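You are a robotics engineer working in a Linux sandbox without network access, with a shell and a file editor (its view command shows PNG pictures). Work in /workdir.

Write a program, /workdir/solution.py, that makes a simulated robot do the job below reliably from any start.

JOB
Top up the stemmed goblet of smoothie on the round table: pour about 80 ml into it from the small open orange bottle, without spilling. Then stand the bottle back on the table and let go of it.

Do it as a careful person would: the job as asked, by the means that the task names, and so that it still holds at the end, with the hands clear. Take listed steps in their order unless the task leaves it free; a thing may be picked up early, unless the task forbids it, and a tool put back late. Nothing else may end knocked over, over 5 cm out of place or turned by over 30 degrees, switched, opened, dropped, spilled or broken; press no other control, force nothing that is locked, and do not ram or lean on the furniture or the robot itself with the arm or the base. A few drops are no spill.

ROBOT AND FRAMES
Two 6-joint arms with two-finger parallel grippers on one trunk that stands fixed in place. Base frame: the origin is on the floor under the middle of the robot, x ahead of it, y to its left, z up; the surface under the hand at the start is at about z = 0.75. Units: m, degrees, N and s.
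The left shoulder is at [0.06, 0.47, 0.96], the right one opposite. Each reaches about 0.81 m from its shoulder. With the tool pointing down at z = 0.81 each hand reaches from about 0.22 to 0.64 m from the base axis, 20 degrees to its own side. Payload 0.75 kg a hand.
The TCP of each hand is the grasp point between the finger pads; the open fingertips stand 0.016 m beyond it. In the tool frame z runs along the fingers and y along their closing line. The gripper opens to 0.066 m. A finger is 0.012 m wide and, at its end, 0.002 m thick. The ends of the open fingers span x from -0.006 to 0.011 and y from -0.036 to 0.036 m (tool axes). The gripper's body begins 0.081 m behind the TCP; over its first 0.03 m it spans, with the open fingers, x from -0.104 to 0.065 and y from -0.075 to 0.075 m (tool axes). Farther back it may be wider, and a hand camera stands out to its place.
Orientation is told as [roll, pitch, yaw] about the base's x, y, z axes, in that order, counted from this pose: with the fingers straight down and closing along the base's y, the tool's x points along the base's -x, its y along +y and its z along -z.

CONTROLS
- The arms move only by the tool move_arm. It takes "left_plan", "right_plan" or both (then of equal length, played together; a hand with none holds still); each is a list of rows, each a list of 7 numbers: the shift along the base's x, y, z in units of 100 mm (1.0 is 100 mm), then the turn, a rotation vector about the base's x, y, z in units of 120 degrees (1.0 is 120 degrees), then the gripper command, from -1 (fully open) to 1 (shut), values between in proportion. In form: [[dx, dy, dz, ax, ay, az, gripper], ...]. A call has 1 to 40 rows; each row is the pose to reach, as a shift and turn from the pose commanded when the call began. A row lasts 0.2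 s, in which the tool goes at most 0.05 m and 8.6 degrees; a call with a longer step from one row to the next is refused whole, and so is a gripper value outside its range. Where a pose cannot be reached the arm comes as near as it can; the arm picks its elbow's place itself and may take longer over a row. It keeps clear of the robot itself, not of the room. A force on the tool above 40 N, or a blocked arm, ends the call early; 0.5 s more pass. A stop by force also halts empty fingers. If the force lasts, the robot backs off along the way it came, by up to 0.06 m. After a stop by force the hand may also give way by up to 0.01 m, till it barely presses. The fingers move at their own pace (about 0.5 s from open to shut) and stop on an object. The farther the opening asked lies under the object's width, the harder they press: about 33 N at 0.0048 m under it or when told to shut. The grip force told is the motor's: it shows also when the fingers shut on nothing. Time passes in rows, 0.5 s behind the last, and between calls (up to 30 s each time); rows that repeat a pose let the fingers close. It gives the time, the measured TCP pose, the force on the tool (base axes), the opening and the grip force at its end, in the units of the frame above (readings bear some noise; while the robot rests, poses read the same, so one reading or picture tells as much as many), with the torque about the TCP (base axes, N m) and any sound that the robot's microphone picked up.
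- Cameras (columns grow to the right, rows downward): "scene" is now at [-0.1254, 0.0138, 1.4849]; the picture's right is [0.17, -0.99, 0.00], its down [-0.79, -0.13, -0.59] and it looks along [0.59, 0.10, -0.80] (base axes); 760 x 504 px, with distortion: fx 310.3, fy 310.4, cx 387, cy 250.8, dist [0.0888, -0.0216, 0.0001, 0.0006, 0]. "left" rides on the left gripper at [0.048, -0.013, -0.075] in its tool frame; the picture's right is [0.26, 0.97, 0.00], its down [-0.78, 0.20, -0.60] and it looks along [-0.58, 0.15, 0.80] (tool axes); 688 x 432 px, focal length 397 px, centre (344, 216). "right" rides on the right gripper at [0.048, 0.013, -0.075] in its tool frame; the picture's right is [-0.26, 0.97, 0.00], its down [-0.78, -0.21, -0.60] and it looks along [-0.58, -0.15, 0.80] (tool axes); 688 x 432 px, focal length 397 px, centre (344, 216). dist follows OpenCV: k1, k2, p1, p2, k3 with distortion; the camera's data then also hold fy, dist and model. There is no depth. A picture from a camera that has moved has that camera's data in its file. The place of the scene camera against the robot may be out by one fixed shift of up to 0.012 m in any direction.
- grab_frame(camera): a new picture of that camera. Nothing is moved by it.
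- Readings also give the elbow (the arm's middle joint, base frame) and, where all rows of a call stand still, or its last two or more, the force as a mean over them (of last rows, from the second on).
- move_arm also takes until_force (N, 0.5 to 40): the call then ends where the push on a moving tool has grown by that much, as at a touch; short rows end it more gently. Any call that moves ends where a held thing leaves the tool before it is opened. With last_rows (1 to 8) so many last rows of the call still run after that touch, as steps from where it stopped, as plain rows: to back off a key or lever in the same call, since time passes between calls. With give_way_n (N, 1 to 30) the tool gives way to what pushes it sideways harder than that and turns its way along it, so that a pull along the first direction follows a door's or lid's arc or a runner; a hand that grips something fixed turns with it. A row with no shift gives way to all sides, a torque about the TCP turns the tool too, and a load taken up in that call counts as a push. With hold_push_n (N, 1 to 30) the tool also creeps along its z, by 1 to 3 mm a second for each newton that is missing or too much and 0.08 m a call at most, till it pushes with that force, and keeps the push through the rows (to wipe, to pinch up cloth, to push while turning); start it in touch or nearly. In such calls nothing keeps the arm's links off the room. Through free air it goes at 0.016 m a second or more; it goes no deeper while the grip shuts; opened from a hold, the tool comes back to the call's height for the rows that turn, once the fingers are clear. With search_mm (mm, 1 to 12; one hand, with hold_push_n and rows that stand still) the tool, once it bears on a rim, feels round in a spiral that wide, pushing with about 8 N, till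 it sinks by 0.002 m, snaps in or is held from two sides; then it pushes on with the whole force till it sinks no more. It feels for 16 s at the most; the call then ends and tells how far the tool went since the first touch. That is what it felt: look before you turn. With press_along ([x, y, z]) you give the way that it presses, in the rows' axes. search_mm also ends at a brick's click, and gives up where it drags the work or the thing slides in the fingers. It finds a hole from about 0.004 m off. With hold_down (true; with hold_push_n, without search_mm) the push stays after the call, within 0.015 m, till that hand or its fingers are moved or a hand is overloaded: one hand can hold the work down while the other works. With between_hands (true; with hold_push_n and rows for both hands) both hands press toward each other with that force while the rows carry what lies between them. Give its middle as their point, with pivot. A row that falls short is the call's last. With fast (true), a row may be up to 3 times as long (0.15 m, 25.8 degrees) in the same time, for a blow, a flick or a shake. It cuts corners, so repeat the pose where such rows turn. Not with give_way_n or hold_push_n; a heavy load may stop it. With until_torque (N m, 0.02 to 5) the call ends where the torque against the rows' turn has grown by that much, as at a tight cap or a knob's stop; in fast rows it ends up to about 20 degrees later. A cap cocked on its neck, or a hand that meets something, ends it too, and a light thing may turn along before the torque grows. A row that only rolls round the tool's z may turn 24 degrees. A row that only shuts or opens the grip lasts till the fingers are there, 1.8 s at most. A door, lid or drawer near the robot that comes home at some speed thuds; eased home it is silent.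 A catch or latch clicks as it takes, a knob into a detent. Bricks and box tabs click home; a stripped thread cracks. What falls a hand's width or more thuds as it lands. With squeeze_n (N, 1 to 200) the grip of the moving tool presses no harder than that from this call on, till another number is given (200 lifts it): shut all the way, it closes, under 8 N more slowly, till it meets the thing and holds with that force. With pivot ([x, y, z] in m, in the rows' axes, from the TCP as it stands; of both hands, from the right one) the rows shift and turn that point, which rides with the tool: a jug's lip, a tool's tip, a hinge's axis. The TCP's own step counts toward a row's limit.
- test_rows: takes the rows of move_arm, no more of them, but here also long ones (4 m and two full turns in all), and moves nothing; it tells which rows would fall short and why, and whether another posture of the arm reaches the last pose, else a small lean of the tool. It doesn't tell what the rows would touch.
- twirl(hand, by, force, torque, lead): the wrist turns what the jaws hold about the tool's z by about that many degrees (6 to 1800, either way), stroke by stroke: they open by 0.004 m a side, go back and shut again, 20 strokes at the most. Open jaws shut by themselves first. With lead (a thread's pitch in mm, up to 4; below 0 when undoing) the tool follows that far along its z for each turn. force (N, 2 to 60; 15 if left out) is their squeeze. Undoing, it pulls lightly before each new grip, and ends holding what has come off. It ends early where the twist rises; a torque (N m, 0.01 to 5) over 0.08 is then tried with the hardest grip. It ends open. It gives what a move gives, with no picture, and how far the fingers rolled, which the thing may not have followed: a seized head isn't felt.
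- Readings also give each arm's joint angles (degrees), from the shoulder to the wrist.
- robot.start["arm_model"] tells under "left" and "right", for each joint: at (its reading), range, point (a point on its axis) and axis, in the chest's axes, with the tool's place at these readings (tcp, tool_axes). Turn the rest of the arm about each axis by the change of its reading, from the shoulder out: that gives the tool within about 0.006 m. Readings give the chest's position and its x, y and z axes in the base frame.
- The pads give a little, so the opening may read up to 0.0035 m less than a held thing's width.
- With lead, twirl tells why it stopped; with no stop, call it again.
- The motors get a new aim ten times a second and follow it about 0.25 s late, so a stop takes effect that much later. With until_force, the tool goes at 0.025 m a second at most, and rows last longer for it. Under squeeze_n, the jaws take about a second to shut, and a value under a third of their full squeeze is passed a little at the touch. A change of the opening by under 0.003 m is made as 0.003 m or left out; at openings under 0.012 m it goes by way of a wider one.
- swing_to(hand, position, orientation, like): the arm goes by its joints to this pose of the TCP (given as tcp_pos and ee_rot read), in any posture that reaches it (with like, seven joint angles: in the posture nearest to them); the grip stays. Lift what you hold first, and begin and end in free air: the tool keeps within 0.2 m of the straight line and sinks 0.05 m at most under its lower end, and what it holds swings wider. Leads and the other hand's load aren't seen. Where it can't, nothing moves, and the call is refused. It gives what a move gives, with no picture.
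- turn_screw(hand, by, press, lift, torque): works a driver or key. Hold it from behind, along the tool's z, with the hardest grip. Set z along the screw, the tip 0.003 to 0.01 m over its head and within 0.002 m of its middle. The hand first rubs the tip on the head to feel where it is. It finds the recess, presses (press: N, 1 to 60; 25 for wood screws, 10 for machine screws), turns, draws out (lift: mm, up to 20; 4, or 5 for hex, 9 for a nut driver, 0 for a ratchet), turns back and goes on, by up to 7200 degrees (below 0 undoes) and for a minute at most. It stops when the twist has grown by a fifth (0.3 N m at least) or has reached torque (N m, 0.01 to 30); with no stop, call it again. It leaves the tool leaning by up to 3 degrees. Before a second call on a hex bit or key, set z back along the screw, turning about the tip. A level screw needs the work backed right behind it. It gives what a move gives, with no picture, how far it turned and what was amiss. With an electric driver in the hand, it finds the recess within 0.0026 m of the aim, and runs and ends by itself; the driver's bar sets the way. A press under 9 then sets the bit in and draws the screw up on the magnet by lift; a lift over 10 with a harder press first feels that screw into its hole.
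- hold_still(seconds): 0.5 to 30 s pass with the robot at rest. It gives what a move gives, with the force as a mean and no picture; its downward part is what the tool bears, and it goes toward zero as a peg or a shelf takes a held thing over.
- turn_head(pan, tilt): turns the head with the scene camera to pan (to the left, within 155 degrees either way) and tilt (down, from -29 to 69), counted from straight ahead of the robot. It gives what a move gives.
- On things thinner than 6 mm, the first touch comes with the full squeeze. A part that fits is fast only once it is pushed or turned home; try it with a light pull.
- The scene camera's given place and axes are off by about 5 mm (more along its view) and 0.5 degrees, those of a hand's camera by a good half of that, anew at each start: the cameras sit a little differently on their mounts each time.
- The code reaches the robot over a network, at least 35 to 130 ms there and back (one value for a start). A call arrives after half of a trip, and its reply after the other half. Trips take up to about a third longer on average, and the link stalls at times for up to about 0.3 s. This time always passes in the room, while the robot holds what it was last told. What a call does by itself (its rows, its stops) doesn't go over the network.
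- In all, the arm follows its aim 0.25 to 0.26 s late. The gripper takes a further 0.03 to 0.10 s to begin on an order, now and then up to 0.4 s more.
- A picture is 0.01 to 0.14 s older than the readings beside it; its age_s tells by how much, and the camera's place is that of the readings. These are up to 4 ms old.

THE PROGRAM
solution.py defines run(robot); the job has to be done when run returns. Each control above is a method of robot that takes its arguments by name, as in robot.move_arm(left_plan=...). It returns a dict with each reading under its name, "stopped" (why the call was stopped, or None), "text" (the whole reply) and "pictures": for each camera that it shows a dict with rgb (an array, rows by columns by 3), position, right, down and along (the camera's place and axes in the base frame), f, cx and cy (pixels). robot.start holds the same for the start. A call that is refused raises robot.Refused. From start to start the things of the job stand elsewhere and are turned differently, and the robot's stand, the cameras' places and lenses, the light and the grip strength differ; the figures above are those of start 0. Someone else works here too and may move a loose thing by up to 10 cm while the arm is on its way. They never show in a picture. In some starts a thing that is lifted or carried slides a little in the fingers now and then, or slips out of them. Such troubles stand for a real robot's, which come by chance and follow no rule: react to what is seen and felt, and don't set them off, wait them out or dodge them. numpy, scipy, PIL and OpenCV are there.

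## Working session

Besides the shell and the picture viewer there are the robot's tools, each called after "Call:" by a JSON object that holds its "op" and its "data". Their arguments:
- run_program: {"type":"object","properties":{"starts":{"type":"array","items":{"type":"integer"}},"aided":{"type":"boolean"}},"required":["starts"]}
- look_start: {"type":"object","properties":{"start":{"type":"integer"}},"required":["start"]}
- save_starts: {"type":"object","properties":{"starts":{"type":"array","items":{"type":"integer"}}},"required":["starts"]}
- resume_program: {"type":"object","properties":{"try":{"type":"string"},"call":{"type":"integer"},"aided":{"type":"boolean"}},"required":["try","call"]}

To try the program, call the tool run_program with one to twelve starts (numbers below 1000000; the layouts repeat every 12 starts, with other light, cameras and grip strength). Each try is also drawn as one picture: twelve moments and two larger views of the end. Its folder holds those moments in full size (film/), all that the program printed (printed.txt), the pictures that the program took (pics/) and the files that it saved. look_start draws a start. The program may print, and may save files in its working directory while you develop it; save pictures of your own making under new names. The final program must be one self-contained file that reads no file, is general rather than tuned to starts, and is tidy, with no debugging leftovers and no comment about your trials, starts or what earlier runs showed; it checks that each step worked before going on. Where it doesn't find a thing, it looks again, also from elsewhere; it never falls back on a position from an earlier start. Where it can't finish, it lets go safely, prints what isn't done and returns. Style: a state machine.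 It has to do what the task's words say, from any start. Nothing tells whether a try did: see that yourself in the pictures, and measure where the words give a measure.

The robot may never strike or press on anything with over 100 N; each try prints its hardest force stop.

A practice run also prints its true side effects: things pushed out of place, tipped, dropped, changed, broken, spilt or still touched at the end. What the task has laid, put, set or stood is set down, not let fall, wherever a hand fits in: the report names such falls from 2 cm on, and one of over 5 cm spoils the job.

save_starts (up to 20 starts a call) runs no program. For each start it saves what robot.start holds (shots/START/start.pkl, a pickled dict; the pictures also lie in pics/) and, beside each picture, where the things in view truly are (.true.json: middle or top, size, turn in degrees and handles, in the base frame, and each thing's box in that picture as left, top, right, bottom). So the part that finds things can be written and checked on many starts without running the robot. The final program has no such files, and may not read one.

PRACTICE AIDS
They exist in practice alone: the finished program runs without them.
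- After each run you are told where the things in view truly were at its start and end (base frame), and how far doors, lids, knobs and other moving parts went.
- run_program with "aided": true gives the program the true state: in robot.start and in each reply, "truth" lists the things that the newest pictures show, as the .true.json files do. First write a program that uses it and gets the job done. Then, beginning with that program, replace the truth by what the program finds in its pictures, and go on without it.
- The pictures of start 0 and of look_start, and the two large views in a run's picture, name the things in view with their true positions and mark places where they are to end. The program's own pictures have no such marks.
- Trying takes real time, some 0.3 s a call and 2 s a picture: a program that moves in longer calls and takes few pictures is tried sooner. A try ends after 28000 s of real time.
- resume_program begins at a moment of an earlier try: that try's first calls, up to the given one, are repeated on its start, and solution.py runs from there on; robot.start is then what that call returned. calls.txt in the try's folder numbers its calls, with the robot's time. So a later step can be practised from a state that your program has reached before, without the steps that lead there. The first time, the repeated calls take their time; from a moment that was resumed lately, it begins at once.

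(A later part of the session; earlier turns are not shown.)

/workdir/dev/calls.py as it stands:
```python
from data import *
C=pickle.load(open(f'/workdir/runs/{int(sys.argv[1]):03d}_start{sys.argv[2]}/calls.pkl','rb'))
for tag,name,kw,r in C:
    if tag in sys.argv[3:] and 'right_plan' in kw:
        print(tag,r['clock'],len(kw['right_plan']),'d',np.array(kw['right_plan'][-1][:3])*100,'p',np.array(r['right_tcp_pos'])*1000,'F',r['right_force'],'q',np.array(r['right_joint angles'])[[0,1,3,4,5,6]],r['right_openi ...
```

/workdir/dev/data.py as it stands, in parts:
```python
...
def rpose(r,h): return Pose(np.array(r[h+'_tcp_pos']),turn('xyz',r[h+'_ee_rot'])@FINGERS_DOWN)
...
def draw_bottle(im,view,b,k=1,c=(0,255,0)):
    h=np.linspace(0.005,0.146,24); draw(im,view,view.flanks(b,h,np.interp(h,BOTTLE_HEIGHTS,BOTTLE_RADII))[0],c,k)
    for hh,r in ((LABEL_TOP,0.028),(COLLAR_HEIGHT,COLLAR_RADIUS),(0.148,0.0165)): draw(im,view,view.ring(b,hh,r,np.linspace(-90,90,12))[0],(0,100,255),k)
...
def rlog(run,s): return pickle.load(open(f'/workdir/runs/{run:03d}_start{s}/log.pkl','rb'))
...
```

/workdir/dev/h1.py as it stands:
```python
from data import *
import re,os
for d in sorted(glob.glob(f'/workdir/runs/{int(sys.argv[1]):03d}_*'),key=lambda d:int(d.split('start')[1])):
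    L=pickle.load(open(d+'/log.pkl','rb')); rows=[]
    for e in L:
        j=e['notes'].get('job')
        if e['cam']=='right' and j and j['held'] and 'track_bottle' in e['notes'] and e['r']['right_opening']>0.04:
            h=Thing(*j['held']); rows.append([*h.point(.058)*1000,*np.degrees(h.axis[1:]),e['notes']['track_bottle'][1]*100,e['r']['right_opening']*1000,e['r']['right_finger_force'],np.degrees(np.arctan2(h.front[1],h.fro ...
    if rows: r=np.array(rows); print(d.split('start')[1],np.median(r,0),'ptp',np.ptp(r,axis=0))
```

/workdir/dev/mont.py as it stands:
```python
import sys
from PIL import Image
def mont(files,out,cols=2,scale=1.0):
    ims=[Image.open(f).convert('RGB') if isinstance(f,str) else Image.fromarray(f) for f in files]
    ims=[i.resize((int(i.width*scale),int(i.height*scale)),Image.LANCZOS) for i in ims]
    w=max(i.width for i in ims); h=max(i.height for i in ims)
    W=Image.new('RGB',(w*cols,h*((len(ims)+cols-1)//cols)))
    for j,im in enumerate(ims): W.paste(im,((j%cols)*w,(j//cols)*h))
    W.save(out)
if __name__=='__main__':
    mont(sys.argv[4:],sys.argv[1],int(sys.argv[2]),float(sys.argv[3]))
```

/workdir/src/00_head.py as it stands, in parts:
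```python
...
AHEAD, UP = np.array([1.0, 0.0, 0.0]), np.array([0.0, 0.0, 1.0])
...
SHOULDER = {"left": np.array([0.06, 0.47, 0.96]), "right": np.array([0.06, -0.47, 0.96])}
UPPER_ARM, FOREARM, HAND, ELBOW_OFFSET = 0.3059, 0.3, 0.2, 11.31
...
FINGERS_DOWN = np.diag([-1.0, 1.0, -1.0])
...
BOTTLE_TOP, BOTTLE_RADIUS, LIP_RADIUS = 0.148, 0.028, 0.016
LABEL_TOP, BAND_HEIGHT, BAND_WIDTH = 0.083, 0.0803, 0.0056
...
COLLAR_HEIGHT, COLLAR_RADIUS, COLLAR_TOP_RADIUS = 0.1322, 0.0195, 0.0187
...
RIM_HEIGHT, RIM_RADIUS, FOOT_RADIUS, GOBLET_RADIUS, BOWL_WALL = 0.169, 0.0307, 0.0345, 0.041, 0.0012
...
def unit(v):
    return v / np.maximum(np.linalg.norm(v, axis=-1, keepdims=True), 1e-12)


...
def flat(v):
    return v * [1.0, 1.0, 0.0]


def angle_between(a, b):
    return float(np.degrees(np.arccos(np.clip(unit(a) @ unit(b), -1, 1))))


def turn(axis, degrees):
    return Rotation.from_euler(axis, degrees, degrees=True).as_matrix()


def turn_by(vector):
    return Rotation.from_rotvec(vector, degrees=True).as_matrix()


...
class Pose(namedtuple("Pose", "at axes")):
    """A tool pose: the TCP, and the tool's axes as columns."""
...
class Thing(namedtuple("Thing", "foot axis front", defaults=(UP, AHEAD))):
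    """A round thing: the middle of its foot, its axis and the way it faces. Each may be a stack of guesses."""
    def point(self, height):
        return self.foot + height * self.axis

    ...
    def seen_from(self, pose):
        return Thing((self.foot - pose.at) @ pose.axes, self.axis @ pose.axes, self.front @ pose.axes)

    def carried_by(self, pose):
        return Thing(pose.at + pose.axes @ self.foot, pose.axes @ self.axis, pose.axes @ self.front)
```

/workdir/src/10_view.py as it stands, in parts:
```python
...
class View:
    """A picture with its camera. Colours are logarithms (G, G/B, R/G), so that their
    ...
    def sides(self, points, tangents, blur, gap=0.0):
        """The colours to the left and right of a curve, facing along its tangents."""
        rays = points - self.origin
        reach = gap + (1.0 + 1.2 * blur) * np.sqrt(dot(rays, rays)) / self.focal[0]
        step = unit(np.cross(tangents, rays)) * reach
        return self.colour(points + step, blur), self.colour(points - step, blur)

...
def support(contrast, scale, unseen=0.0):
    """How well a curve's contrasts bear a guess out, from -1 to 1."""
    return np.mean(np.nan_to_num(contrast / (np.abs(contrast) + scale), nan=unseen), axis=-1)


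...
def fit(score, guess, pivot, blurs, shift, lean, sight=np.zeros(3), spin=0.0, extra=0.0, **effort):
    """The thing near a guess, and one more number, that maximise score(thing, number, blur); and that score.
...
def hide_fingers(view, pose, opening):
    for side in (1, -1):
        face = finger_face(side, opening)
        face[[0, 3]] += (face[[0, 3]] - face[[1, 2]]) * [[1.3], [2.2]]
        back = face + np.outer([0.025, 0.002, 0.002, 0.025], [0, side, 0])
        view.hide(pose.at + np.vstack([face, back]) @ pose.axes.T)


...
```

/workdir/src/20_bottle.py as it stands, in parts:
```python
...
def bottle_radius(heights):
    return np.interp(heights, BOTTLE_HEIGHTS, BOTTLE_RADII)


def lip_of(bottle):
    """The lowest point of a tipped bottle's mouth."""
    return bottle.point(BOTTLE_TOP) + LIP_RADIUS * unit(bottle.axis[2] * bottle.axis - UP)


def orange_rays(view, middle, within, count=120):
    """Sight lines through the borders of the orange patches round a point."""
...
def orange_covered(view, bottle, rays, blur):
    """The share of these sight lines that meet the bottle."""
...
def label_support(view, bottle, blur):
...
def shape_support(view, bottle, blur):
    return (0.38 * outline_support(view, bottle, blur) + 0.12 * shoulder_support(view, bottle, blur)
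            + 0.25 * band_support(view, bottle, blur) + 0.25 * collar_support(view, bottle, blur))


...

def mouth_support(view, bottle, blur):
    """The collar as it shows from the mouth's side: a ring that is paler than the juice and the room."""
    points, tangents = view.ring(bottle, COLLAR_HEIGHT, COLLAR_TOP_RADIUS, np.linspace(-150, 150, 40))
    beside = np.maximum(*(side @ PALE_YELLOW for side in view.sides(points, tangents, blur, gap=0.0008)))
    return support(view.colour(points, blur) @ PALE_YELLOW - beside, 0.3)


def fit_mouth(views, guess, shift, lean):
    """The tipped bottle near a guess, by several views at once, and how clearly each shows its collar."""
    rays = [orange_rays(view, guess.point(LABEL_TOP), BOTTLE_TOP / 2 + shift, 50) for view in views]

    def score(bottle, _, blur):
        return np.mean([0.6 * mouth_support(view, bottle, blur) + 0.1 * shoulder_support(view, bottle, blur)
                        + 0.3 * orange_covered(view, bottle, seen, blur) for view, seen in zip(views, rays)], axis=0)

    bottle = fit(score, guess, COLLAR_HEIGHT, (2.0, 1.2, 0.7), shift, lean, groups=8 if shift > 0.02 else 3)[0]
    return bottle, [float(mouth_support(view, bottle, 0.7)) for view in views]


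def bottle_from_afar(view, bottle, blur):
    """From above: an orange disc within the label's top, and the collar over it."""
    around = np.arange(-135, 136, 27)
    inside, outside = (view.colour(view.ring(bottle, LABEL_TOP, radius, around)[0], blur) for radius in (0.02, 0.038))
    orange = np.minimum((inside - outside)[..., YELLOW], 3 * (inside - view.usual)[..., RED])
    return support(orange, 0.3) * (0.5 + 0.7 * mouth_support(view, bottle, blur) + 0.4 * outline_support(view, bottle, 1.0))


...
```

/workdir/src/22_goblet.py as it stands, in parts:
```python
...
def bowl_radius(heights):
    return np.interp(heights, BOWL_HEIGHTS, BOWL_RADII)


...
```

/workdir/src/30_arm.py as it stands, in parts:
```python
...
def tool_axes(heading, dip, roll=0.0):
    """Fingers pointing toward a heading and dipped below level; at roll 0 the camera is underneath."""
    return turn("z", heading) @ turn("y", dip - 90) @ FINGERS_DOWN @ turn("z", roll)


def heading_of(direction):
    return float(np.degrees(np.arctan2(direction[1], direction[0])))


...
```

```bash
cd /workdir/dev && python3 - <<'E'
import re
s=open('../src/20_bottle.py').read()
a=s.index('def mouth_support'); b=s.index('def bottle_from_afar')
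s=s[:a]+'''def mouth_support(view, bottle, blur):
    """The collar as it shows from the mouth's side: a ring, yellower than the room and paler than the juice."""
    points, tangents = view.ring(bottle, COLLAR_HEIGHT, COLLAR_TOP_RADIUS, np.linspace(-165, 165, 40))
    ring, inner, outer = (np.minimum(colour - view.usual, [np.inf, 0.33, np.inf]) @ [0.4, 1.0, -1.5]
                          for colour in (view.colour(points, blur), *view.sides(points, tangents, blur, gap=0.001)))
    return (support(ring - inner, 0.25) + 2 * support(ring - outer, 0.25)) / 3


def fit_mouth(near, far, guess, shift):
    """The tipped bottle close to a guess, by a near and a far view at once, and how clearly each shows its collar."""
    views = [(view, sharpness, orange_rays(view, guess.point(LABEL_TOP), BOTTLE_TOP / 2 + shift, 50))
             for view, sharpness in ((near, 1.0), (far, 2.0))]

    def score(bottle, _, blur):
        return sum(0.4 * mouth_support(view, bottle, blur / sharpness) + 0.1 * orange_covered(view, bottle, rays, blur)
                   for view, sharpness, rays in views)

    bottle = fit(score, guess, COLLAR_HEIGHT, (1.6, 0.8), shift, 6.0, groups=round(400 * shift))[0]
    return bottle, [float(mouth_support(view, bottle, 0.7)) for view in (near, far)]


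'''+s[b:]
open('../src/20_bottle.py','w').write(s)
E
cat s1.py; python3 calls.py 14 10 grasp lift carry | tail -6 | cut -c1-220; grep -n "" ../runs/014_start10/calls.txt | tail -12 | cut -c1-200; python3 h1.py 14 | cut -c1-220
```

```text
from data import *
ims=[]
for s in range(24):
    L=log(s); e=get(L,'scene','survey'); v=View(e['pic']); t=time.time()
    v.hide(np.array([[x,y,.833] for x in (0,.165) for y in (-.4,.4)]))
    b,qb=find_on_table(lambda t,bl:bottle_from_afar(v,t,bl),.75); g,qg=find_on_table(lambda t,bl:goblet_from_afar(v,t,.089,bl),.752)
    def hide(t,h,r): v.hide(np.vstack([v.ring(t,x,r,np.arange(0,360,30))[0] for x in (0,h)]))
    hide(b,.148,.028); hide(g,.17,.041); l,ql=find_on_table(lambda t,bl:lid_from_afar(v,t,bl),.75); t=time.time()-t
    v.hidden[:]=0; v.hide(np.array([[x,y,.833] for x in (0,.165) for y in (-.4,.4)])); h0=v.hidden.copy(); hide(b,.148,.028); b2,qb2=find_on_table(lambda t,bl:bottle_from_afar(v,t,bl),.75)
    v.hidden[:]=h0; hide(g,.17,.041); g2,qg2=find_on_table(lambda t,bl:goblet_from_afar(v,t,.089,bl),.752)
    print(s,*[f"{(x.foot-truth(L,n))[:2]*1000} {q:.2f}" for x,n,q in ((b,'smoothie bottle',qb),(g,'goblet',qg),(l,'lid',ql))],f'second {qb2:.2f} {qg2:.2f} {t:.1f}s')
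grasp 26.4 3 d [18.4 24.  -0.7] p [388.9  16.9 817.6] F [-8.0, -10.5, 7.0] q [ 56.5  45.6 107.3   2.  -50.6  -2.4] 0.0661 0.0
grasp 27.2 1 d [ 2.1 -1.6 -1.2] p [391.   16.3 816.4] F [-7.0, -10.6, 8.1] q [ 56.3  45.8 107.1   2.1 -50.4  -2.5] 0.0661 0.1
grasp 29.6 5 d [0. 0. 0.] p [392.3  16.6 816.2] F [-6.7, -9.6, 7.5] q [ 56.3  45.9 106.9   2.3 -50.3  -2.4] 0.0479 30.9
lift 31.4 3 d [ 0.  0. 35.] p [390.9  14.7 825.5] F [5.7, 10.6, -16.6] q [ 56.3  43.  108.    2.4 -46.2  -2.6] 0.0476 30.6
lift 32.6 3 d [ 1.4  1.9 25.7] p [392.8  17.2 850.2] F [6.4, 11.8, -14.4] q [ 56.2  40.4 108.4   2.2 -46.3  -2.7] 0.0476 30.3
carry 35.9 9 d [  0.    0.  187.1] p [ 396.9   22.1 1028.9] F [1.4, 0.3, 1.4] q [ 55.6  19.1 106.8  -0.3 -30.5   0.2] 0.0 21.3
12:12 22.8 s grab_frame
13:13 24.6 s move_arm
14:14 24.7 s grab_frame
15:15 26.4 s move_arm
16:16 27.2 s move_arm
17:17 27.2 s grab_frame
18:18 29.6 s move_arm
19:19 29.7 s grab_frame
20:20 31.4 s move_arm
21:21 32.6 s move_arm
22:22 32.7 s grab_frame
23:23 35.9 s move_arm
1 [ -2.   -1.5  -3.5  -0.9 -13.7  36.9  48.3  25.2 -12.7] ptp [6.8 2.2 1.6 2.2 3.6 6.5 0.  0.9 1. ]
2 [  -4.3   -1.4   -0.1    0.2  -15.    35.1   47.6   31.  -172.8] ptp [8.5 2.3 4.2 1.4 4.  2.8 0.  1.4 2.6]
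3 [  4.7  -0.7  -5.7  -0.6 -18.3  38.1  48.   19.4 -22.2] ptp [12.   2.5  6.4  2.6  8.7  6.8  3.6  4.5  8.4]
4 [  -1.4   -0.6   -2.     0.5  -15.2   36.5   48.6   32.5 -169.8] ptp [6.9 1.7 2.  1.  2.1 5.1 0.1 1.3 1.3]
5 [ 68.9   1.7  37.4  -0.3 -28.7  46.5  65.9   0.1  38.6] ptp [0. 0. 0. 0. 0. 0. 0. 0. 0.]
6 [ -2.6  -0.6   0.1  -0.5 -13.5  39.8  48.6  32.7 -30.4] ptp [5.4 1.  2.  0.8 1.5 3.7 0.  1.4 1.1]
7 [ -0.9  -0.6  -3.3  -0.2 -15.7  35.2  49.5  25.7 171.1] ptp [6.  2.5 2.5 1.4 2.7 4.9 0.  1.7 4.8]
8 [-13.3  -0.1   0.4   1.2 -16.3  23.6  45.   29.4 -88.2] ptp [91.3  9.8 37.   3.4 13.4 33.1 21.8 31.8 22.4]
9 [ -2.   -0.4  -2.2  -0.3 -13.2  39.5  48.   32.6 105.1] ptp [4.2 1.5 1.4 0.7 1.2 4.6 0.2 0.9 1.2]
10 [ -2.   -1.   -1.9  -0.  -14.   36.1  47.8  30.6 178.2] ptp [0.5 0.  0.2 0.2 0.7 0.8 0.3 0.6 0.1]
11 [   0.8   -1.2   -6.5    0.2  -16.4   35.1   47.4   27.4 -100.3] ptp [ 9.6  1.4  7.2  4.8  4.3  3.5  1.6  5.9 18.8]
20 [  -4.7   -0.1   -2.6    2.1  -17.2   36.1   45.    30.4 -103.4] ptp [74.9  2.4 39.3  2.7 13.4 19.9 21.  31.2 16.6]
```

```bash
cd /workdir/dev && for s in 3 8 11 20; do echo "--- $s"; grep -E "^==|held|stand" ../runs/014_start$s/trace.txt | awk '/== lift/{n++} {print}' | grep -vE "prepare|survey|reach|withdraw" | cut -c1-110 | awk 'BEGIN{p=""} /held/{o=$0; gsub(/.*\] \[0\.[0-9]+\] /,"",o); split(o,a," "); if(a[1]!=p||c<2){print}; p=a[1]; c++; next} /stand/{last=$0; next} /== lift/{print last; c=0} {print}'; done; cat ../runs/014_start10/printed.txt; ls ../runs/014_start10/ ../runs/014_start10/film
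```

```text
--- 3
== grasp 18.7
 stand [345.1 -66.7 815.5] [-3.3  1. ] tool [-1.5 -0.2 -1.1] [0.37] ([0.35, -0.074, 0.824], 0)
== lift 31.6
 held [-2.2  0.1 -1.1] [  0.1 -14.1] [0.37] 0.0496 ([0.35, -0.074, 0.859], 0)
== carry 34.5
 held [ 0.1 -0.4 -5.3] [ -0.7 -14.5] [0.38] 0.048 ([0.702, -0.297, 1.061], 13)
== watch 45.1
== line_up 55.9
== pour 68.2
 held [ 9.6 -0.4 -5.4] [ -1.5 -21.1] [0.37] 0.0476 ([0.709, -0.209, 0.945], 72)
 held [ 8.5 -0.5 -5.1] [ -2.  -21.2] [0.37] 0.0472 ([0.709, -0.2, 0.954], 75)
== measure 130.8
== bring_back 137.5
== set_down 158.2
 held [ 8.1  0.9 -6.2] [ -1.8 -22.8] [0.35] 0.046 ([0.339, -0.084, 0.875], 3)
== let_go 168.5
--- 8
== grasp 20.5
 stand [208.5 142.6 803.8] [-2.9  0.5] tool [  6.8   2.4 105.5] [0.51] ([0.217, 0.135, 0.824], 0)
== lift 35.0
 held [69.5  1.8 35.1] [ -0.  -28.6] [] 0.0281 ([0.215, 0.139, 0.858], 2)
== set_down 37.3
 held [69.5  1.8 35.1] [ -0.  -28.6] [] 0.0281 ([0.215, 0.139, 0.858], 2)
== let_go 46.8
== grasp 72.5
 stand [256.3 153.3 807.6] [-3.2 -0.8] tool [-5.3 -0.1 -1. ] [0.32] ([0.266, 0.144, 0.824], 0)
== lift 83.8
 held [-13.3   1.8  -1.9] [  3.4 -15.2] [0.24] 0.045 ([0.265, 0.142, 0.844], 8)
== carry 86.8
 held [-16.7  -2.5   0.4] [  3.1 -16.3] [0.17] 0.0442 ([0.677, -0.118, 1.051], 20)
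== watch 96.8
== line_up 104.7
== recover 115.9
--- 11
== grasp 18.0
 stand [332.3 -34.7 808.2] [-1.9  2. ] tool [-4.9 -1.3 -0.5] [0.33] ([0.328, -0.039, 0.824], 0)
== lift 31.4
 held [-5.1 -0.7 -0.5] [  1.  -15.3] [0.34] 0.049 ([0.327, -0.038, 0.858], 0)
== carry 34.1
 held [-7.1 -2.1 -0.7] [  2.  -18.4] [0.35] 0.0484 ([0.55, -0.244, 1.076], 13)
== watch 41.2
== line_up 50.1
 held [ 0.7 -1.  -6.4] [ -0.  -16.4] [0.32] 0.0474 ([0.562, -0.223, 0.943], 42)
== pour 62.5
== measure 105.9
== bring_back 112.0
== set_down 129.1
== let_go 140.1
--- 20
== grasp 20.6
 stand [208.7 142.1 804.2] [-2.6  1.2] tool [ 11.1  -0.  107.9] [0.52] ([0.217, 0.135, 0.824], 0)
== lift 35.5
 held [68.6 -1.3 36. ] [  0.3 -28.7] [] 0.0279 ([0.213, 0.138, 0.859], 3)
== set_down 38.0
 held [68.6 -1.3 36. ] [  0.3 -28.7] [] 0.0279 ([0.213, 0.138, 0.859], 3)
== let_go 49.3
== grasp 75.6
 stand [275.7 151.5 808.4] [-2.5 -0.6] tool [-3.8  0.9 -3.4] [0.32] ([0.286, 0.142, 0.824], 0)
== lift 89.6
 held [-4.3  1.  -2.8] [  1.4 -16.1] [0.34] 0.045 ([0.286, 0.143, 0.859], 0)
== carry 92.8
 held [-5.8  0.3 -1.9] [  2.7 -17.3] [0.36] 0.045 ([0.656, -0.113, 1.066], 11)
== watch 102.0
== line_up 110.5
== pour 124.3
 held [-5.   0.1 -2.7] [  2.2 -17. ] [0.36] 0.0453 ([0.659, -0.018, 0.937], 64)
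 held [-5.8 -0.7 -2.2] [  2.7 -17.8] [0.37] 0.045 ([0.658, -0.015, 0.958], 82)
== measure 177.1
== bring_back 183.6
== set_down 201.1
== let_go 212.2
!! carry move_arm stopped in row 8 (right hand): the held thing left the tool; the commanded pose is now the measured one []
CARRY: the right arm didn't get there: stopped in row 8 (right hand): the held thing left the tool; the commanded pose is now the measured one
Poured about 0 ml.
Not done: the goblet should have got 80 ml.
Not done: the bottle wasn't seen standing free on the table.
../runs/014_start10/:
calls.pkl
calls.txt
film
film.png
log.pkl
pics
printed.txt
solution.py
trace.txt

../runs/014_start10/film:
00_0s.png
01_7s.png
02_7s.png
03_11s.png
04_16s.png
05_16s.png
06_23s.png
07_23s.png
08_30s.png
09_36s.png
10_36s.png
11_36s.png
```

```bash
cd /workdir/dev && cat > h2.py <<'E'
from data import *
from multiprocessing import Pool
def hcases(run,s):
    L=rlog(run,s); out=[]; first=None
    for e in L:
        if 'track_bottle' in e['notes'] and 0.04<e['r']['right_opening']<0.055:
            b,q,cams,guess=e['notes']['track_bottle']; pose=rpose(e['r'],'right')
            out.append(dict(e=e,pose=pose,cam=cams[0],old=Thing(*b).seen_from(pose),q=q,tag=e['tag'],guess=Thing(*guess).seen_from(pose)))
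    return out
def hview(c):
    v=View(c['e']['pic']); v.origin,v.axes=c['cam']; p=c['pose']; hide_fingers(v,p,c['e']['r']['right_opening'])
    v.origin=(v.origin-p.at)@p.axes; v.axes=v.axes@p.axes
    return v
def wide(v,g,shift,lean,spin,groups):
    def score(b,_,blur): return 0.5*shape_support(v,b,blur)+0.5*label_support(v,b,blur)-3*b.axis[:,0,1]**2
    b,_,q=fit(score,g,0.06,(4.,2.,1.),shift,lean,spin=spin,groups=groups); return b,q
def job(rs):
    C=hcases(*rs); out=[]
    for i in sorted(set([0,1,2,3,len(C)//2,len(C)-2,len(C)-1])):
        if not 0<=i<len(C): continue
        c=C[i]; v=hview(c); t=time.time(); b,q=wide(v,C[0]['old'],[0.03,0.003,0.012],15.,25.,8); t=time.time()-t
        im=c['e']['pic']['rgb'].copy(); draw_bottle(im,v,b); 
        out.append((c['tag'],b.point(.058)*1000,np.degrees(b.axis[1:]),q,c['q'],im))
    return out
if __name__=='__main__':
    A=[(14,s) for s in (1,2,3,4,6,7,8,9,10,11,20)]
    R=Pool(2).map(job,A)
    for rs,o in zip(A,R): print(rs[1],' | '.join('%3.0f %2.0f %2.0f a%2.0f %3.0f q%2.0f/%2.0f'%(*p,*a,q*100,q0*100) for t,p,a,q,q0,im in o))
    mont([o[-1] for o in R[6][:4]]+[R[2][0][-1],R[2][-1][-1],R[0][0][-1],R[0][-2][-1],R[1][-2][-1]],'/tmp/a.png',3,0.75)
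E
time python3 h2.py
```

```text
1  -2 -0 -4 a-0 -13 q37/37 |  -3 -1 -3 a-0 -14 q37/37 |  -2 -1 -4 a-0 -15 q40/40 |  -1 -1 -4 a-0 -14 q34/34 |  -2 -1 -4 a-1 -14 q37/37 |  -2 -1 -4 a-1 -14 q39/39 |  -4 -1 -4 a-1 -15 q39/39
2  -6 -2  1 a 1 -15 q35/35 |  -4 -1 -0 a 0 -15 q36/36 |  -4 -1 -0 a 0 -15 q36/36 |  -2 -1 -1 a 0 -14 q35/35 |  -4 -1 -0 a-0 -14 q36/36 |  -4 -1 -0 a-0 -14 q36/36 |  -4 -1 -0 a-0 -14 q36/35
3  -1 -0 -1 a 0 -14 q37/37 |  -2  0 -1 a 0 -14 q37/37 |   2  0 -6 a 0 -16 q39/38 |   2 -1 -6 a-0 -15 q35/34 |   6 -0 -7 a-0 -18 q40/40 |  11  0 -7 a-1 -22 q39/40 |   8  1 -6 a-2 -22 q34/35
4  -4  0 -0 a 1 -15 q36/36 |  -2  0 -2 a 0 -15 q37/37 |  -3 -0 -1 a 0 -15 q36/36 |  -1 -1 -2 a 0 -15 q33/33 |   1 -0 -4 a 0 -13 q36/37 |  -2 -0 -2 a 0 -15 q36/35 |  -2  0 -2 a 1 -15 q37/37
6  -2  0 -0 a-1 -13 q40/39 |  -2 -0 -0 a-0 -14 q40/40 |  -3 -0  0 a-0 -14 q39/39 |  -2 -0  0 a-0 -13 q37/37 |  -3 -1  0 a-0 -14 q40/40 |  -2 -0 -0 a-0 -13 q39/39 |  -2 -0 -0 a-1 -13 q40/38
7  -1  1 -4 a 0 -15 q34/33 |  -4 -0 -2 a 0 -15 q33/32 |  -1  1 -3 a 0 -15 q35/35 |  -1  1 -4 a 0 -16 q36/36 |  -1 -1 -3 a 0 -17 q34/35 |  -2 -0 -2 a-0 -14 q36/34 |  -1  1 -4 a 0 -15 q33/32
8  -7 -0 -0 a 2 -18 q33/32 |   7  0 -0 a 2 -25 q36/24 |  14  1 -5 a 1 -22 q32/17 |  14  1 -5 a 2 -23 q36/21
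9  -2  0 -2 a-0 -13 q39/39 |  -2  0 -3 a-1 -13 q39/39 |  -1 -0 -2 a-0 -13 q42/42 |  -2  0 -2 a-0 -13 q38/38 |  -2 -0 -2 a-0 -13 q40/40 |  -2  0 -2 a-0 -13 q41/41 |  -2  1 -2 a-0 -14 q39/37
10  -2 -1 -2 a 0 -14 q36/36 |  -2 -1 -2 a-0 -14 q36/36
11  -5 -1 -1 a 1 -15 q33/33 |  -5 -1 -0 a 1 -15 q34/34 |  -3 -1 -3 a 1 -15 q37/35 |   1 -1 -7 a-0 -16 q34/32 |   1 -1 -6 a 0 -16 q35/36 |   1 -1 -7 a-0 -16 q36/35 |   1 -1 -7 a 0 -14 q33/33
20  -4  1 -3 a 1 -16 q33/32 |  -4  1 -3 a 1 -16 q33/34 |  -4  1 -3 a 1 -16 q36/36 |  -5 -0 -3 a 2 -17 q35/36 |  -4  0 -3 a 2 -16 q35/36 |  -4  0 -3 a 1 -16 q36/36 |  -4  1 -3 a 1 -16 q34/34
real	0m48.840s
user	1m26.189s
sys	0m1.621s
```

View /tmp/a.png

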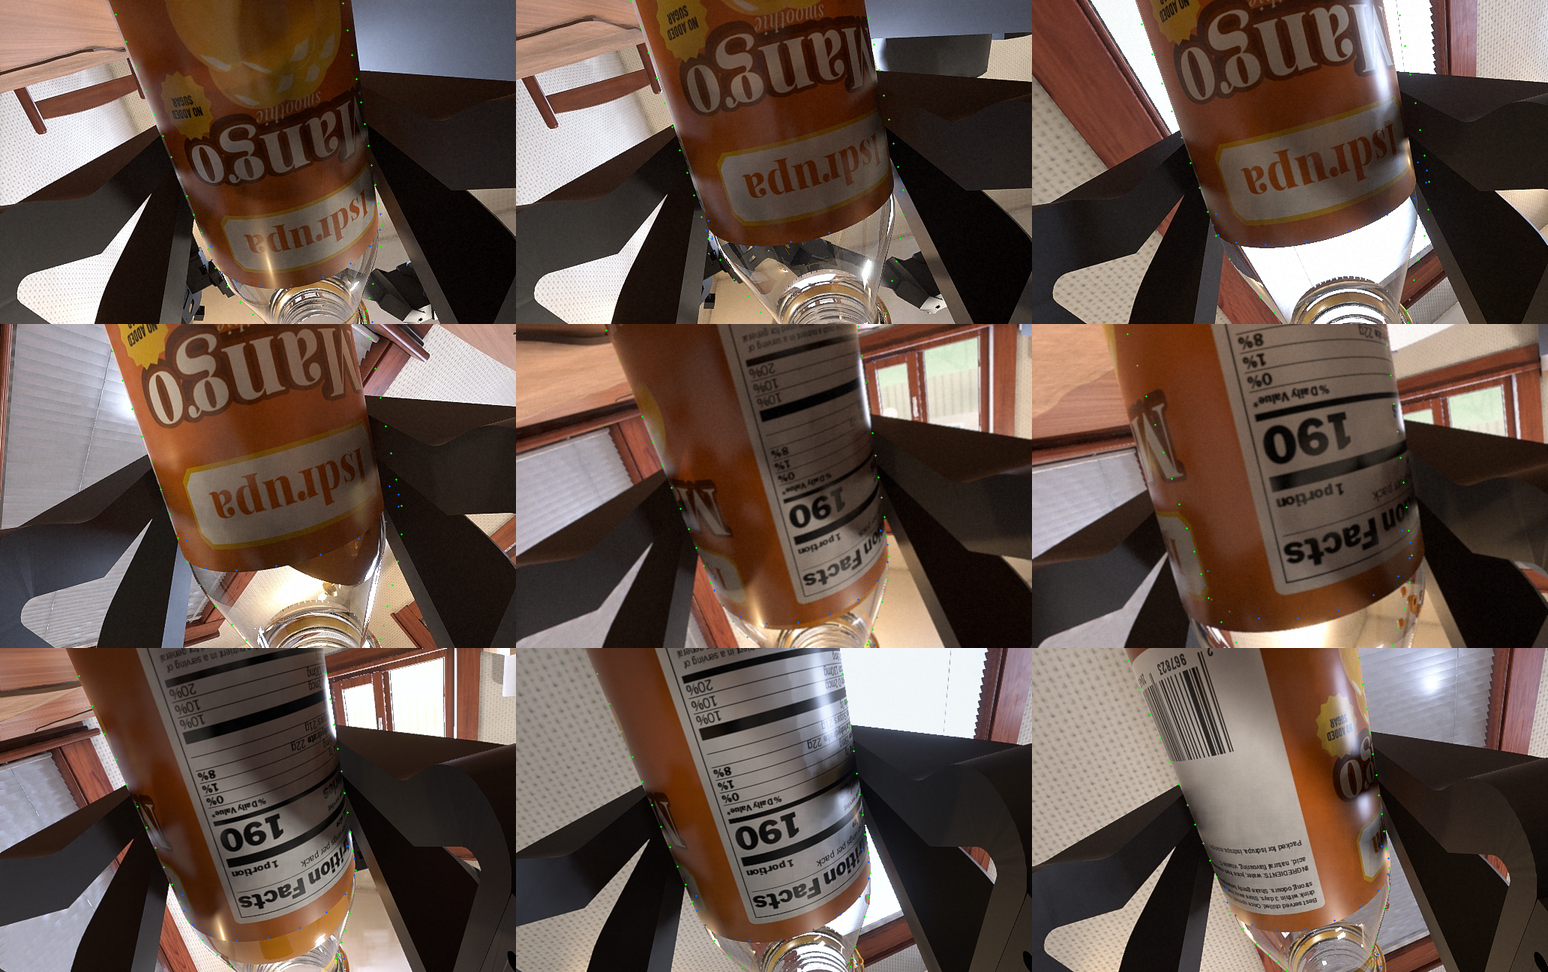

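```bash
cd /workdir/dev && cat > j1.py <<'E'
from data import *
import matplotlib
def planar(p,hand='right'):
    wrist=p.at-HAND*p.axes[:,2]-SHOULDER[hand]; span=np.linalg.norm(wrist); rise=90-angle_between(wrist,UP)
    upper,fore=(np.degrees(np.arccos(min((a*a+span*span-b*b)/(2*a*span),1))) for a,b in ((UPPER_ARM,FOREARM),(FOREARM,UPPER_ARM)))
    dip=angle_between(p.axes[:,2],UP)-90
    return np.array([heading_of(wrist),90-rise-upper-ELBOW_OFFSET,upper+fore+ELBOW_OFFSET,rise-fore+dip])
def seq(run,s):
    C=pickle.load(open(f'/workdir/runs/{run:03d}_start{s}/calls.pkl','rb')); aim=None; out=[]
    for tag,name,kw,r in C:
        if name=='swing_to' and kw['hand']=='right': aim=Pose(np.array(kw['position']),turn('xyz',kw['orientation'])@FINGERS_DOWN)
        elif 'right_plan' in kw:
            row=np.array(kw['right_plan'][-1]); aim=Pose(aim.at+row[:3]/10,turn_by(row[3:6]*120)@aim.axes)
            if r['stopped']: aim=rpose(r,'right')
        else: continue
        out.append((tag,aim,rpose(r,'right'),r))
    return out
if __name__=='__main__':
  for s in map(int,sys.argv[2:]):
    last=None; n=0
    for tag,aim,pose,r in seq(int(sys.argv[1]),s):
        q=planar(pose)
        if tag in('line_up','pour','measure') and n<22:
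            n+=1; print(s,tag,'r %.0f z %.0f'%(np.linalg.norm(flat(pose.at-SHOULDER['right']))*1000,pose.at[2]*1000),'dq',q-last,'lag',planar(aim)-q,'zlag %.0f'%((aim.at-pose.at)[2]*1000),'Fz',r['right_force'][2])
        last=q
E
sed -i '/import matplotlib/d' j1.py; python3 j1.py 14 8 20 11
```

```text
8 line_up r 748 z 916 dq [ 0.1 16.1 -4.9 -9.6] lag [ 0.1 -0.7 -1.  -0.4] zlag 20 Fz 4.0
8 line_up r 786 z 956 dq [  5.9   7.8 -20.7   8.4] lag [ 0.  -0.8 -1.1 -0.4] zlag 21 Fz 2.4
8 line_up r 779 z 929 dq [ 1.3 -0.2  4.3 -2.2] lag [ 0.3 -3.5  0.1 -0.7] zlag 50 Fz -10.3
8 line_up r 779 z 935 dq [ 0.  -0.6  0.3 -0. ] lag [0. 0. 0. 0.] zlag 0 Fz 1.7
20 line_up r 733 z 925 dq [ 0.6 15.8 -5.8 -7. ] lag [ 0.2 -0.6 -1.2 -0.4] zlag 19 Fz 4.0
20 line_up r 775 z 942 dq [  3.7   9.7 -19.4   4.4] lag [ 0.2 -0.7 -1.1 -0.3] zlag 20 Fz 2.8
20 line_up r 772 z 933 dq [ 1.5  0.   1.3 -0.4] lag [ 0.3 -2.2  0.4 -0.8] zlag 30 Fz -3.0
20 line_up r 770 z 925 dq [ 0.1  0.   1.  -0.4] lag [ 0.3 -3.7  0.6 -0.8] zlag 47 Fz -10.4
20 line_up r 770 z 938 dq [ 0.2 -1.3  0.5 -0.1] lag [ 0.1 -3.6 -0.1 -0.5] zlag 51 Fz -10.4
20 line_up r 770 z 939 dq [-0.  -0.  -0.   0.1] lag [-0.  -3.7 -0.4 -0.6] zlag 55 Fz -10.0
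20 line_up r 770 z 942 dq [ 0.  -0.2 -0.1 -0.1] lag [-0.2 -3.7 -0.5 -0.5] zlag 55 Fz -9.8
20 pour r 770 z 945 dq [-0.2 -0.2  0.1 -0.5] lag [-0.1 -3.5 -0.1 -0.5] zlag 50 Fz -8.1
20 pour r 770 z 945 dq [-0.   0.  -0.1  0. ] lag [ 0.  -3.4  0.4 -0.6] zlag 45 Fz -8.5
20 pour r 767 z 935 dq [ 0.  -0.1  1.4 -0.3] lag [-0.1 -3.5  0.3 -0.9] zlag 47 Fz -8.9
20 pour r 767 z 937 dq [-0.  -0.1  0.3 -0.8] lag [-0.1 -3.1 -0.  -0.6] zlag 44 Fz -7.9
20 pour r 767 z 937 dq [-0.  -0.   0.   0.1] lag [-0.2 -2.9  0.4 -0.8] zlag 39 Fz -5.5
20 pour r 766 z 934 dq [ 0.  -0.   0.6 -0.3] lag [-0.2 -2.8  0.5 -1. ] zlag 37 Fz -5.9
20 pour r 765 z 933 dq [-0.  -0.   0.1  0. ] lag [-0.2 -2.5 -0.3 -0.6] zlag 38 Fz -3.6
20 pour r 765 z 933 dq [ 0.  -0.1  0.   0.1] lag [-0.3 -2.5 -0.2 -0.7] zlag 38 Fz -4.7
20 pour r 764 z 929 dq [-0.2  0.   0.6 -0.1] lag [-0.3 -3.1  0.3 -0.8] zlag 42 Fz -7.7
20 pour r 764 z 930 dq [-0. -0.  0. -0.] lag [-0.2 -3.3 -0.1 -0.6] zlag 47 Fz -8.0
20 pour r 765 z 931 dq [ 0.  -0.  -0.2  0.3] lag [-0.1 -3.2 -0.8 -0.5] zlag 51 Fz -8.7
20 pour r 765 z 933 dq [-0.  -0.2 -0.   0. ] lag [ 0.1 -3.7 -0.7 -0.3] zlag 56 Fz -8.5
20 pour r 765 z 936 dq [ 0.2 -0.3 -0.   0.5] lag [ 0.1 -3.8 -0.5 -0.6] zlag 57 Fz -10.0
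20 pour r 765 z 944 dq [-0.  -0.6  0.  -0. ] lag [-0.  -3.9  0.4 -1. ] zlag 52 Fz -9.7
20 pour r 764 z 942 dq [-0.  -0.   0.7 -0.9] lag [-0.1 -4.   0.8 -0.6] zlag 49 Fz -10.4
11 line_up r 576 z 929 dq [  0.8  18.6  -1.7 -12.4] lag [ 0.2 -0.2 -1.1 -0.7] zlag 12 Fz 5.4
11 line_up r 603 z 936 dq [ 4.2  3.2 -6.5  1. ] lag [ 0.3 -0.5 -1.3  0.2] zlag 14 Fz 2.6
11 line_up r 603 z 934 dq [ 2.   0.  -0.1  0.8] lag [ 0.3 -1.2 -1.1  0.2] zlag 19 Fz -1.8
11 line_up r 603 z 932 dq [ 0.1  0.  -0.1  0.6] lag [ 0.2 -1.9 -0.9 -0.3] zlag 27 Fz -4.9
11 line_up r 603 z 933 dq [-0.1 -0.  -0.1 -0.2] lag [ 0.3 -2.5 -0.6 -0.6] zlag 33 Fz -8.3
11 line_up r 603 z 936 dq [ 0.  -0.1  0.1 -0.7] lag [ 0.3 -3.1 -0.4 -0.2] zlag 36 Fz -11.2
11 pour r 603 z 937 dq [ 0.1 -0.1  0.1 -0.1] lag [-0.  -3.3  0.1 -0.4] zlag 35 Fz -11.6
11 pour r 600 z 934 dq [-0.4 -0.1  0.9 -0.4] lag [-0.1 -2.9 -0.2 -0.7] zlag 34 Fz -11.7
11 pour r 599 z 937 dq [-0.  -0.   0.1 -1. ] lag [-0.1 -2.3 -0.4 -0.5] zlag 28 Fz -5.3
11 pour r 599 z 937 dq [-0.  -0.1  0.   0.1] lag [ 0.  -1.6 -0.6 -0.3] zlag 22 Fz -3.0
11 pour r 599 z 937 dq [-0.  -0.   0.   0.1] lag [ 0.1 -0.8 -0.6 -0.6] zlag 14 Fz -0.7
11 pour r 599 z 933 dq [-0.   0.4 -0.  -0. ] lag [ 0.2 -0.3 -0.7 -0.7] zlag 10 Fz 5.3
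11 pour r 599 z 928 dq [ 0.   0.7 -0.  -0.5] lag [ 0.2 -0.5 -0.4 -0.7] zlag 11 Fz 5.8
11 pour r 599 z 927 dq [ 0.1  0.1 -0.  -0.1] lag [ 0.1 -0.7 -0.5 -0.3] zlag 12 Fz 2.5
11 pour r 600 z 926 dq [ 0.   0.  -0.1  0.4] lag [-0.1 -1.1 -0.5 -0.1] zlag 16 Fz -1.5
11 pour r 600 z 926 dq [-0.   0.  -0.   0.1] lag [-0.1 -1.4 -0.7  0. ] zlag 20 Fz -3.7
11 pour r 600 z 924 dq [-0.   0.  -0.   0.5] lag [-0.2 -1.9 -0.8 -0.2] zlag 26 Fz -7.3
11 pour r 600 z 924 dq [-0.1 -0.  -0.   0. ] lag [-0.1 -2.3 -1.  -0.5] zlag 33 Fz -6.9
11 pour r 600 z 926 dq [ 0.  -0.  -0.1 -0.3] lag [-0.1 -2.8 -0.8 -0.6] zlag 37 Fz -10.6
11 pour r 601 z 933 dq [-0.1 -0.6  0.  -0.1] lag [-0.1 -3.  -0.4 -0.4] zlag 36 Fz -12.2
11 pour r 601 z 937 dq [-0.1 -0.5  0.   0.3] lag [ 0.1 -3.  -0.  -0.4] zlag 33 Fz -13.6
11 pour r 599 z 937 dq [ 0.  -0.4  0.4  0.3] lag [ 0.2 -3.  -0.  -0.3] zlag 32 Fz -14.2
```

```bash
cd /workdir/dev && cat > j2.py <<'E'
from j1 import *
for run,s in [(13,0)]+[(14,s) for s in (1,2,3,4,6,7,8,9,11,20)]:
    S=seq(run,s); Q=np.array([planar(p) for _,a,p,r in S]); A=np.array([planar(a) for _,a,p,r in S]); T=np.array([t for t,*_ in S])[1:]
    d=np.diff(Q,axis=0); lag=(A-Q)[1:]; o=[]
    for tags in (('grasp','let_go','withdraw'),('line_up','pour','measure')):
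        m=np.isin(T,tags)
        for j in (0,1,2):
            o.append('%5.1f %5.1f'%tuple(np.median(lag[m&(sg*d[:,j]>0.25),j]) if np.any(m&(sg*d[:,j]>0.25)) else np.nan for sg in (-1,1)))
    print('%2d'%s,' | '.join(o))
E
python3 j2.py
```

```text
 0  -0.2   0.1 |  -2.4  -0.0 |  -0.8   0.2 |  -0.0   0.2 |  -3.0  -0.6 |  -0.9  -0.1
 1  -0.2   0.2 |  -2.4  -0.2 |  -0.7   0.1 |   nan   0.1 |  -3.5  -0.8 |  -0.8  -0.1
 2  -0.4   0.2 |  -2.0  -0.1 |  -0.7   0.1 |  -0.0   0.2 |  -3.0  -0.4 |  -0.7  -0.0
 3  -0.0   0.3 |  -1.8   0.1 |  -0.7   0.4 |  -0.1   0.1 |   nan  -0.6 |  -1.1   0.0
 4  -0.1   0.2 |  -2.4  -0.1 |  -0.7   0.3 |   nan   0.2 |  -3.5  -0.8 |  -0.8  -0.0
 6   0.1   0.2 |  -2.5  -0.2 |  -0.7   0.3 |  -0.2   0.2 |  -3.5  -0.5 |  -1.1  -0.1
 7  -0.1   0.2 |  -2.1  -0.2 |  -0.6   0.2 |   nan   0.1 |  -3.5  -0.6 |  -1.1  -0.2
 8  -0.1   0.1 |  -2.2  -0.3 |  -0.9   0.2 |   nan   0.1 |   0.0  -0.7 |  -1.1   0.1
 9  -0.3   0.2 |  -2.3  -0.3 |  -0.7   0.2 |  -0.1   0.2 |  -3.3  -0.8 |  -0.9  -0.3
11   0.0   0.5 |  -2.1  -0.0 |  -0.7   0.2 |  -0.1   0.2 |  -3.0  -0.4 |  -1.0  -0.1
20  -0.1   0.1 |  -2.2  -0.4 |  -0.9   0.3 |   nan   0.2 |  -3.9  -0.7 |  -0.9   0.4
```

```bash
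cd /workdir/dev && cat > k1.py <<'E'
from data import *
P=np.array([(-0.003,0.028,0.016),(-0.008,0.033,-0.006),(-0.028,0.047,-0.045),(-0.03,0.05,-0.081),(-0.03,0.075,-0.081),(-0.03,0.03,-0.081),(-0.104,0.03,-0.081)])
P=np.vstack([np.linspace(a,b,12) for a,b in zip(P,P[1:])]); P=np.vstack([P,P*[1,-1,1]])
hs=np.linspace(.06,.17,40); prof=np.c_[bowl_radius(hs),hs-RIM_HEIGHT]
for name,(x,z,a) in dict(nom=(-.002,-.002,-14),down=(.018,-.002,-14),rot=(-.002,-.007,-24),both=(.016,-.007,-24)).items():
    ax=np.array([-np.cos(np.radians(a)),0,np.sin(np.radians(a))]); held=Thing(np.array([x,0,z])-.058*ax,ax); o=[]
    for tilt in (45,55,62,70,80,90):
        above=np.interp(tilt,[45,55,62,70,80],[0.075,0.055,0.043,0.035,0.029])+float(sys.argv[1]); short=np.interp(tilt,[45,62,75],[0.02,0.011,0.007])
        pose=Pose(np.zeros(3),tool_axes(0,3,-tilt)); b=held.carried_by(pose); sh=above*UP-short*unit(flat(b.axis))-lip_of(b)
        h=np.linspace(0,.148,30); B=b.point(h[:,None])+bottle_radius(h)[:,None]*unit(b.axis[2]*b.axis-UP)
        W=np.vstack([P@pose.axes.T,B])+sh; d=np.linalg.norm(np.c_[np.linalg.norm(W[:,:2],axis=1),W[:,2]][:,None]-prof,axis=2).min(1); i=d.argmin()
        o.append('%d: %2.0f (%s)'%(tilt,d[i]*1000,(i%72)//12 if i<144 else 'b'))
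    print(name,*o)
E
python3 k1.py 0; python3 k1.py 0.01; for s in 1 2 3 4 6 7 8 9 11 20; do grep " lip" ../runs/014_start$s/trace.txt | sed -n '2p;$p' | sed 's/.*mis//' | cut -c1-22 | tr '\n' ' '; echo; done
```

```text
nom 45: 15 (1) 55: 16 (1) 62: 19 (1) 70: 19 (b) 80: 20 (b) 90: 26 (b)
down 45: 22 (1) 55:  7 (1) 62:  5 (1) 70:  8 (1) 80: 13 (1) 90: 20 (1)
rot 45:  1 (3) 55:  2 (3) 62:  6 (3) 70: 13 (3) 80: 16 (5) 90: 16 (5)
both 45: 11 (3) 55:  0 (3) 62:  0 (2) 70:  0 (2) 80:  5 (2) 90: 12 (2)
nom 45: 23 (1) 55: 19 (1) 62: 21 (1) 70: 26 (1) 80: 29 (b) 90: 35 (b)
down 45: 27 (3) 55: 16 (1) 62:  9 (1) 70: 10 (1) 80: 15 (1) 90: 23 (1)
rot 45:  7 (3) 55:  4 (3) 62:  8 (3) 70: 14 (3) 80: 23 (2) 90: 26 (5)
both 45: 20 (3) 55:  1 (3) 62:  2 (3) 70:  2 (2) 80:  6 (2) 90: 15 (2)
 [-32.7   8.2   2.8] [  [-35.3  10.2   3.3] [ 
 [ -3.6  -4.7 -12. ] [  [-13.5  -3.2 -11.6] [ 
 [  1.9  -2.4 -13.3] [  [-4.   7.2  2.2] [[0. 
 [19.4 13.9 -8. ] [[0.  [14.9 14.4 -4.7] [[0. 
 [ 7.5 20.5  1.1] [[0.  [ 3.  16.6  6.3] [[0. 
 [ 6.   6.9 -1.3] [[0.  [ 6.5  9.1 -2. ] [[0. 
 [ -9.9  25.1 -19.7] [  [ -9.9  25.1 -19.7] [ 
 [ 50.1   8.7 -20.2] [  [ 43.2   9.9 -19.3] [ 
 [ 6.3 16.6  2.2] [[0.  [ 6.7 13.4  3. ] [[0. 
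 [ 5.7 26.4 -0.2] [[0.  [ 5.  35.7  7.3] [[-0 
```

```bash
cd /workdir/dev && cat > k2.py <<'E'
from data import *
P=np.array([(-0.003,0.028,0.016),(-0.008,0.033,-0.006),(-0.028,0.047,-0.045),(-0.03,0.05,-0.081),(-0.03,0.075,-0.081),(-0.03,0.03,-0.081),(-0.104,0.03,-0.081)])
P=np.vstack([np.linspace(a,b,12) for a,b in zip(P,P[1:])]); P=np.vstack([P,P*[1,-1,1]])
K=np.array([(-0.008,0.033,-0.006),(-0.028,0.047,-0.045),(-0.03,0.075,-0.081),(-0.104,0.03,-0.081),(-0.08,0.03,-0.081)])
hs=np.linspace(.06,.17,40); prof=np.c_[bowl_radius(hs),hs-RIM_HEIGHT]
for name,(x,z,a) in dict(nom=(-.002,-.002,-14),down=(.018,-.002,-14),rot=(-.002,-.007,-24),both=(.016,-.007,-24)).items():
    ax=np.array([-np.cos(np.radians(a)),0,np.sin(np.radians(a))]); held=Thing(np.array([x,0,z])-.058*ax,ax); o=[]
    for tilt in (45,50,55,62,70,80,90):
        short=np.interp(tilt,[45,57,75],[0.03,0.014,0.008])
        pose=Pose(np.zeros(3),tool_axes(0,3,-tilt)); b=held.carried_by(pose); sh=-short*unit(flat(b.axis))-lip_of(b)
        W=np.vstack([K,K*[1,-1,1]])@pose.axes.T+sh
        need=np.interp(np.linalg.norm(W[:,:2],axis=1),eval(sys.argv[1]),eval(sys.argv[2]))-W[:,2]
        above=max(0.033,need.max()); sh=sh+above*UP
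        h=np.linspace(0,.148,30); B=b.point(h[:,None])+bottle_radius(h)[:,None]*unit(b.axis[2]*b.axis-UP)
        W=np.vstack([P@pose.axes.T,B])+sh; d=np.linalg.norm(np.c_[np.linalg.norm(W[:,:2],axis=1),W[:,2]][:,None]-prof,axis=2).min(1); i=d.argmin()
        o.append('%d: h%3.0f(%d) c%2.0f |'%(tilt,above*1000,need.argmax(),d[i]*1000))
    print('%4s'%name,*o)
E
python3 k2.py [0.04,0.08] [0.018,-0.07]
```

```text
 nom 45: h 59(2) c18 | 50: h 54(1) c17 | 55: h 52(1) c17 | 62: h 40(1) c19 | 70: h 33(1) c19 | 80: h 33(1) c24 | 90: h 33(3) c30 |
down 45: h 68(1) c18 | 50: h 67(1) c18 | 55: h 66(1) c18 | 62: h 64(1) c18 | 70: h 54(1) c15 | 80: h 37(1) c16 | 90: h 33(1) c22 |
 rot 45: h 95(2) c17 | 50: h 96(2) c17 | 55: h 95(2) c18 | 62: h 82(2) c14 | 70: h 61(2) c18 | 80: h 34(2) c20 | 90: h 33(4) c20 |
both 45: h 83(2) c19 | 50: h 84(2) c18 | 55: h 85(2) c17 | 62: h 85(2) c18 | 70: h 80(2) c16 | 80: h 60(2) c16 | 90: h 36(1) c14 |
```

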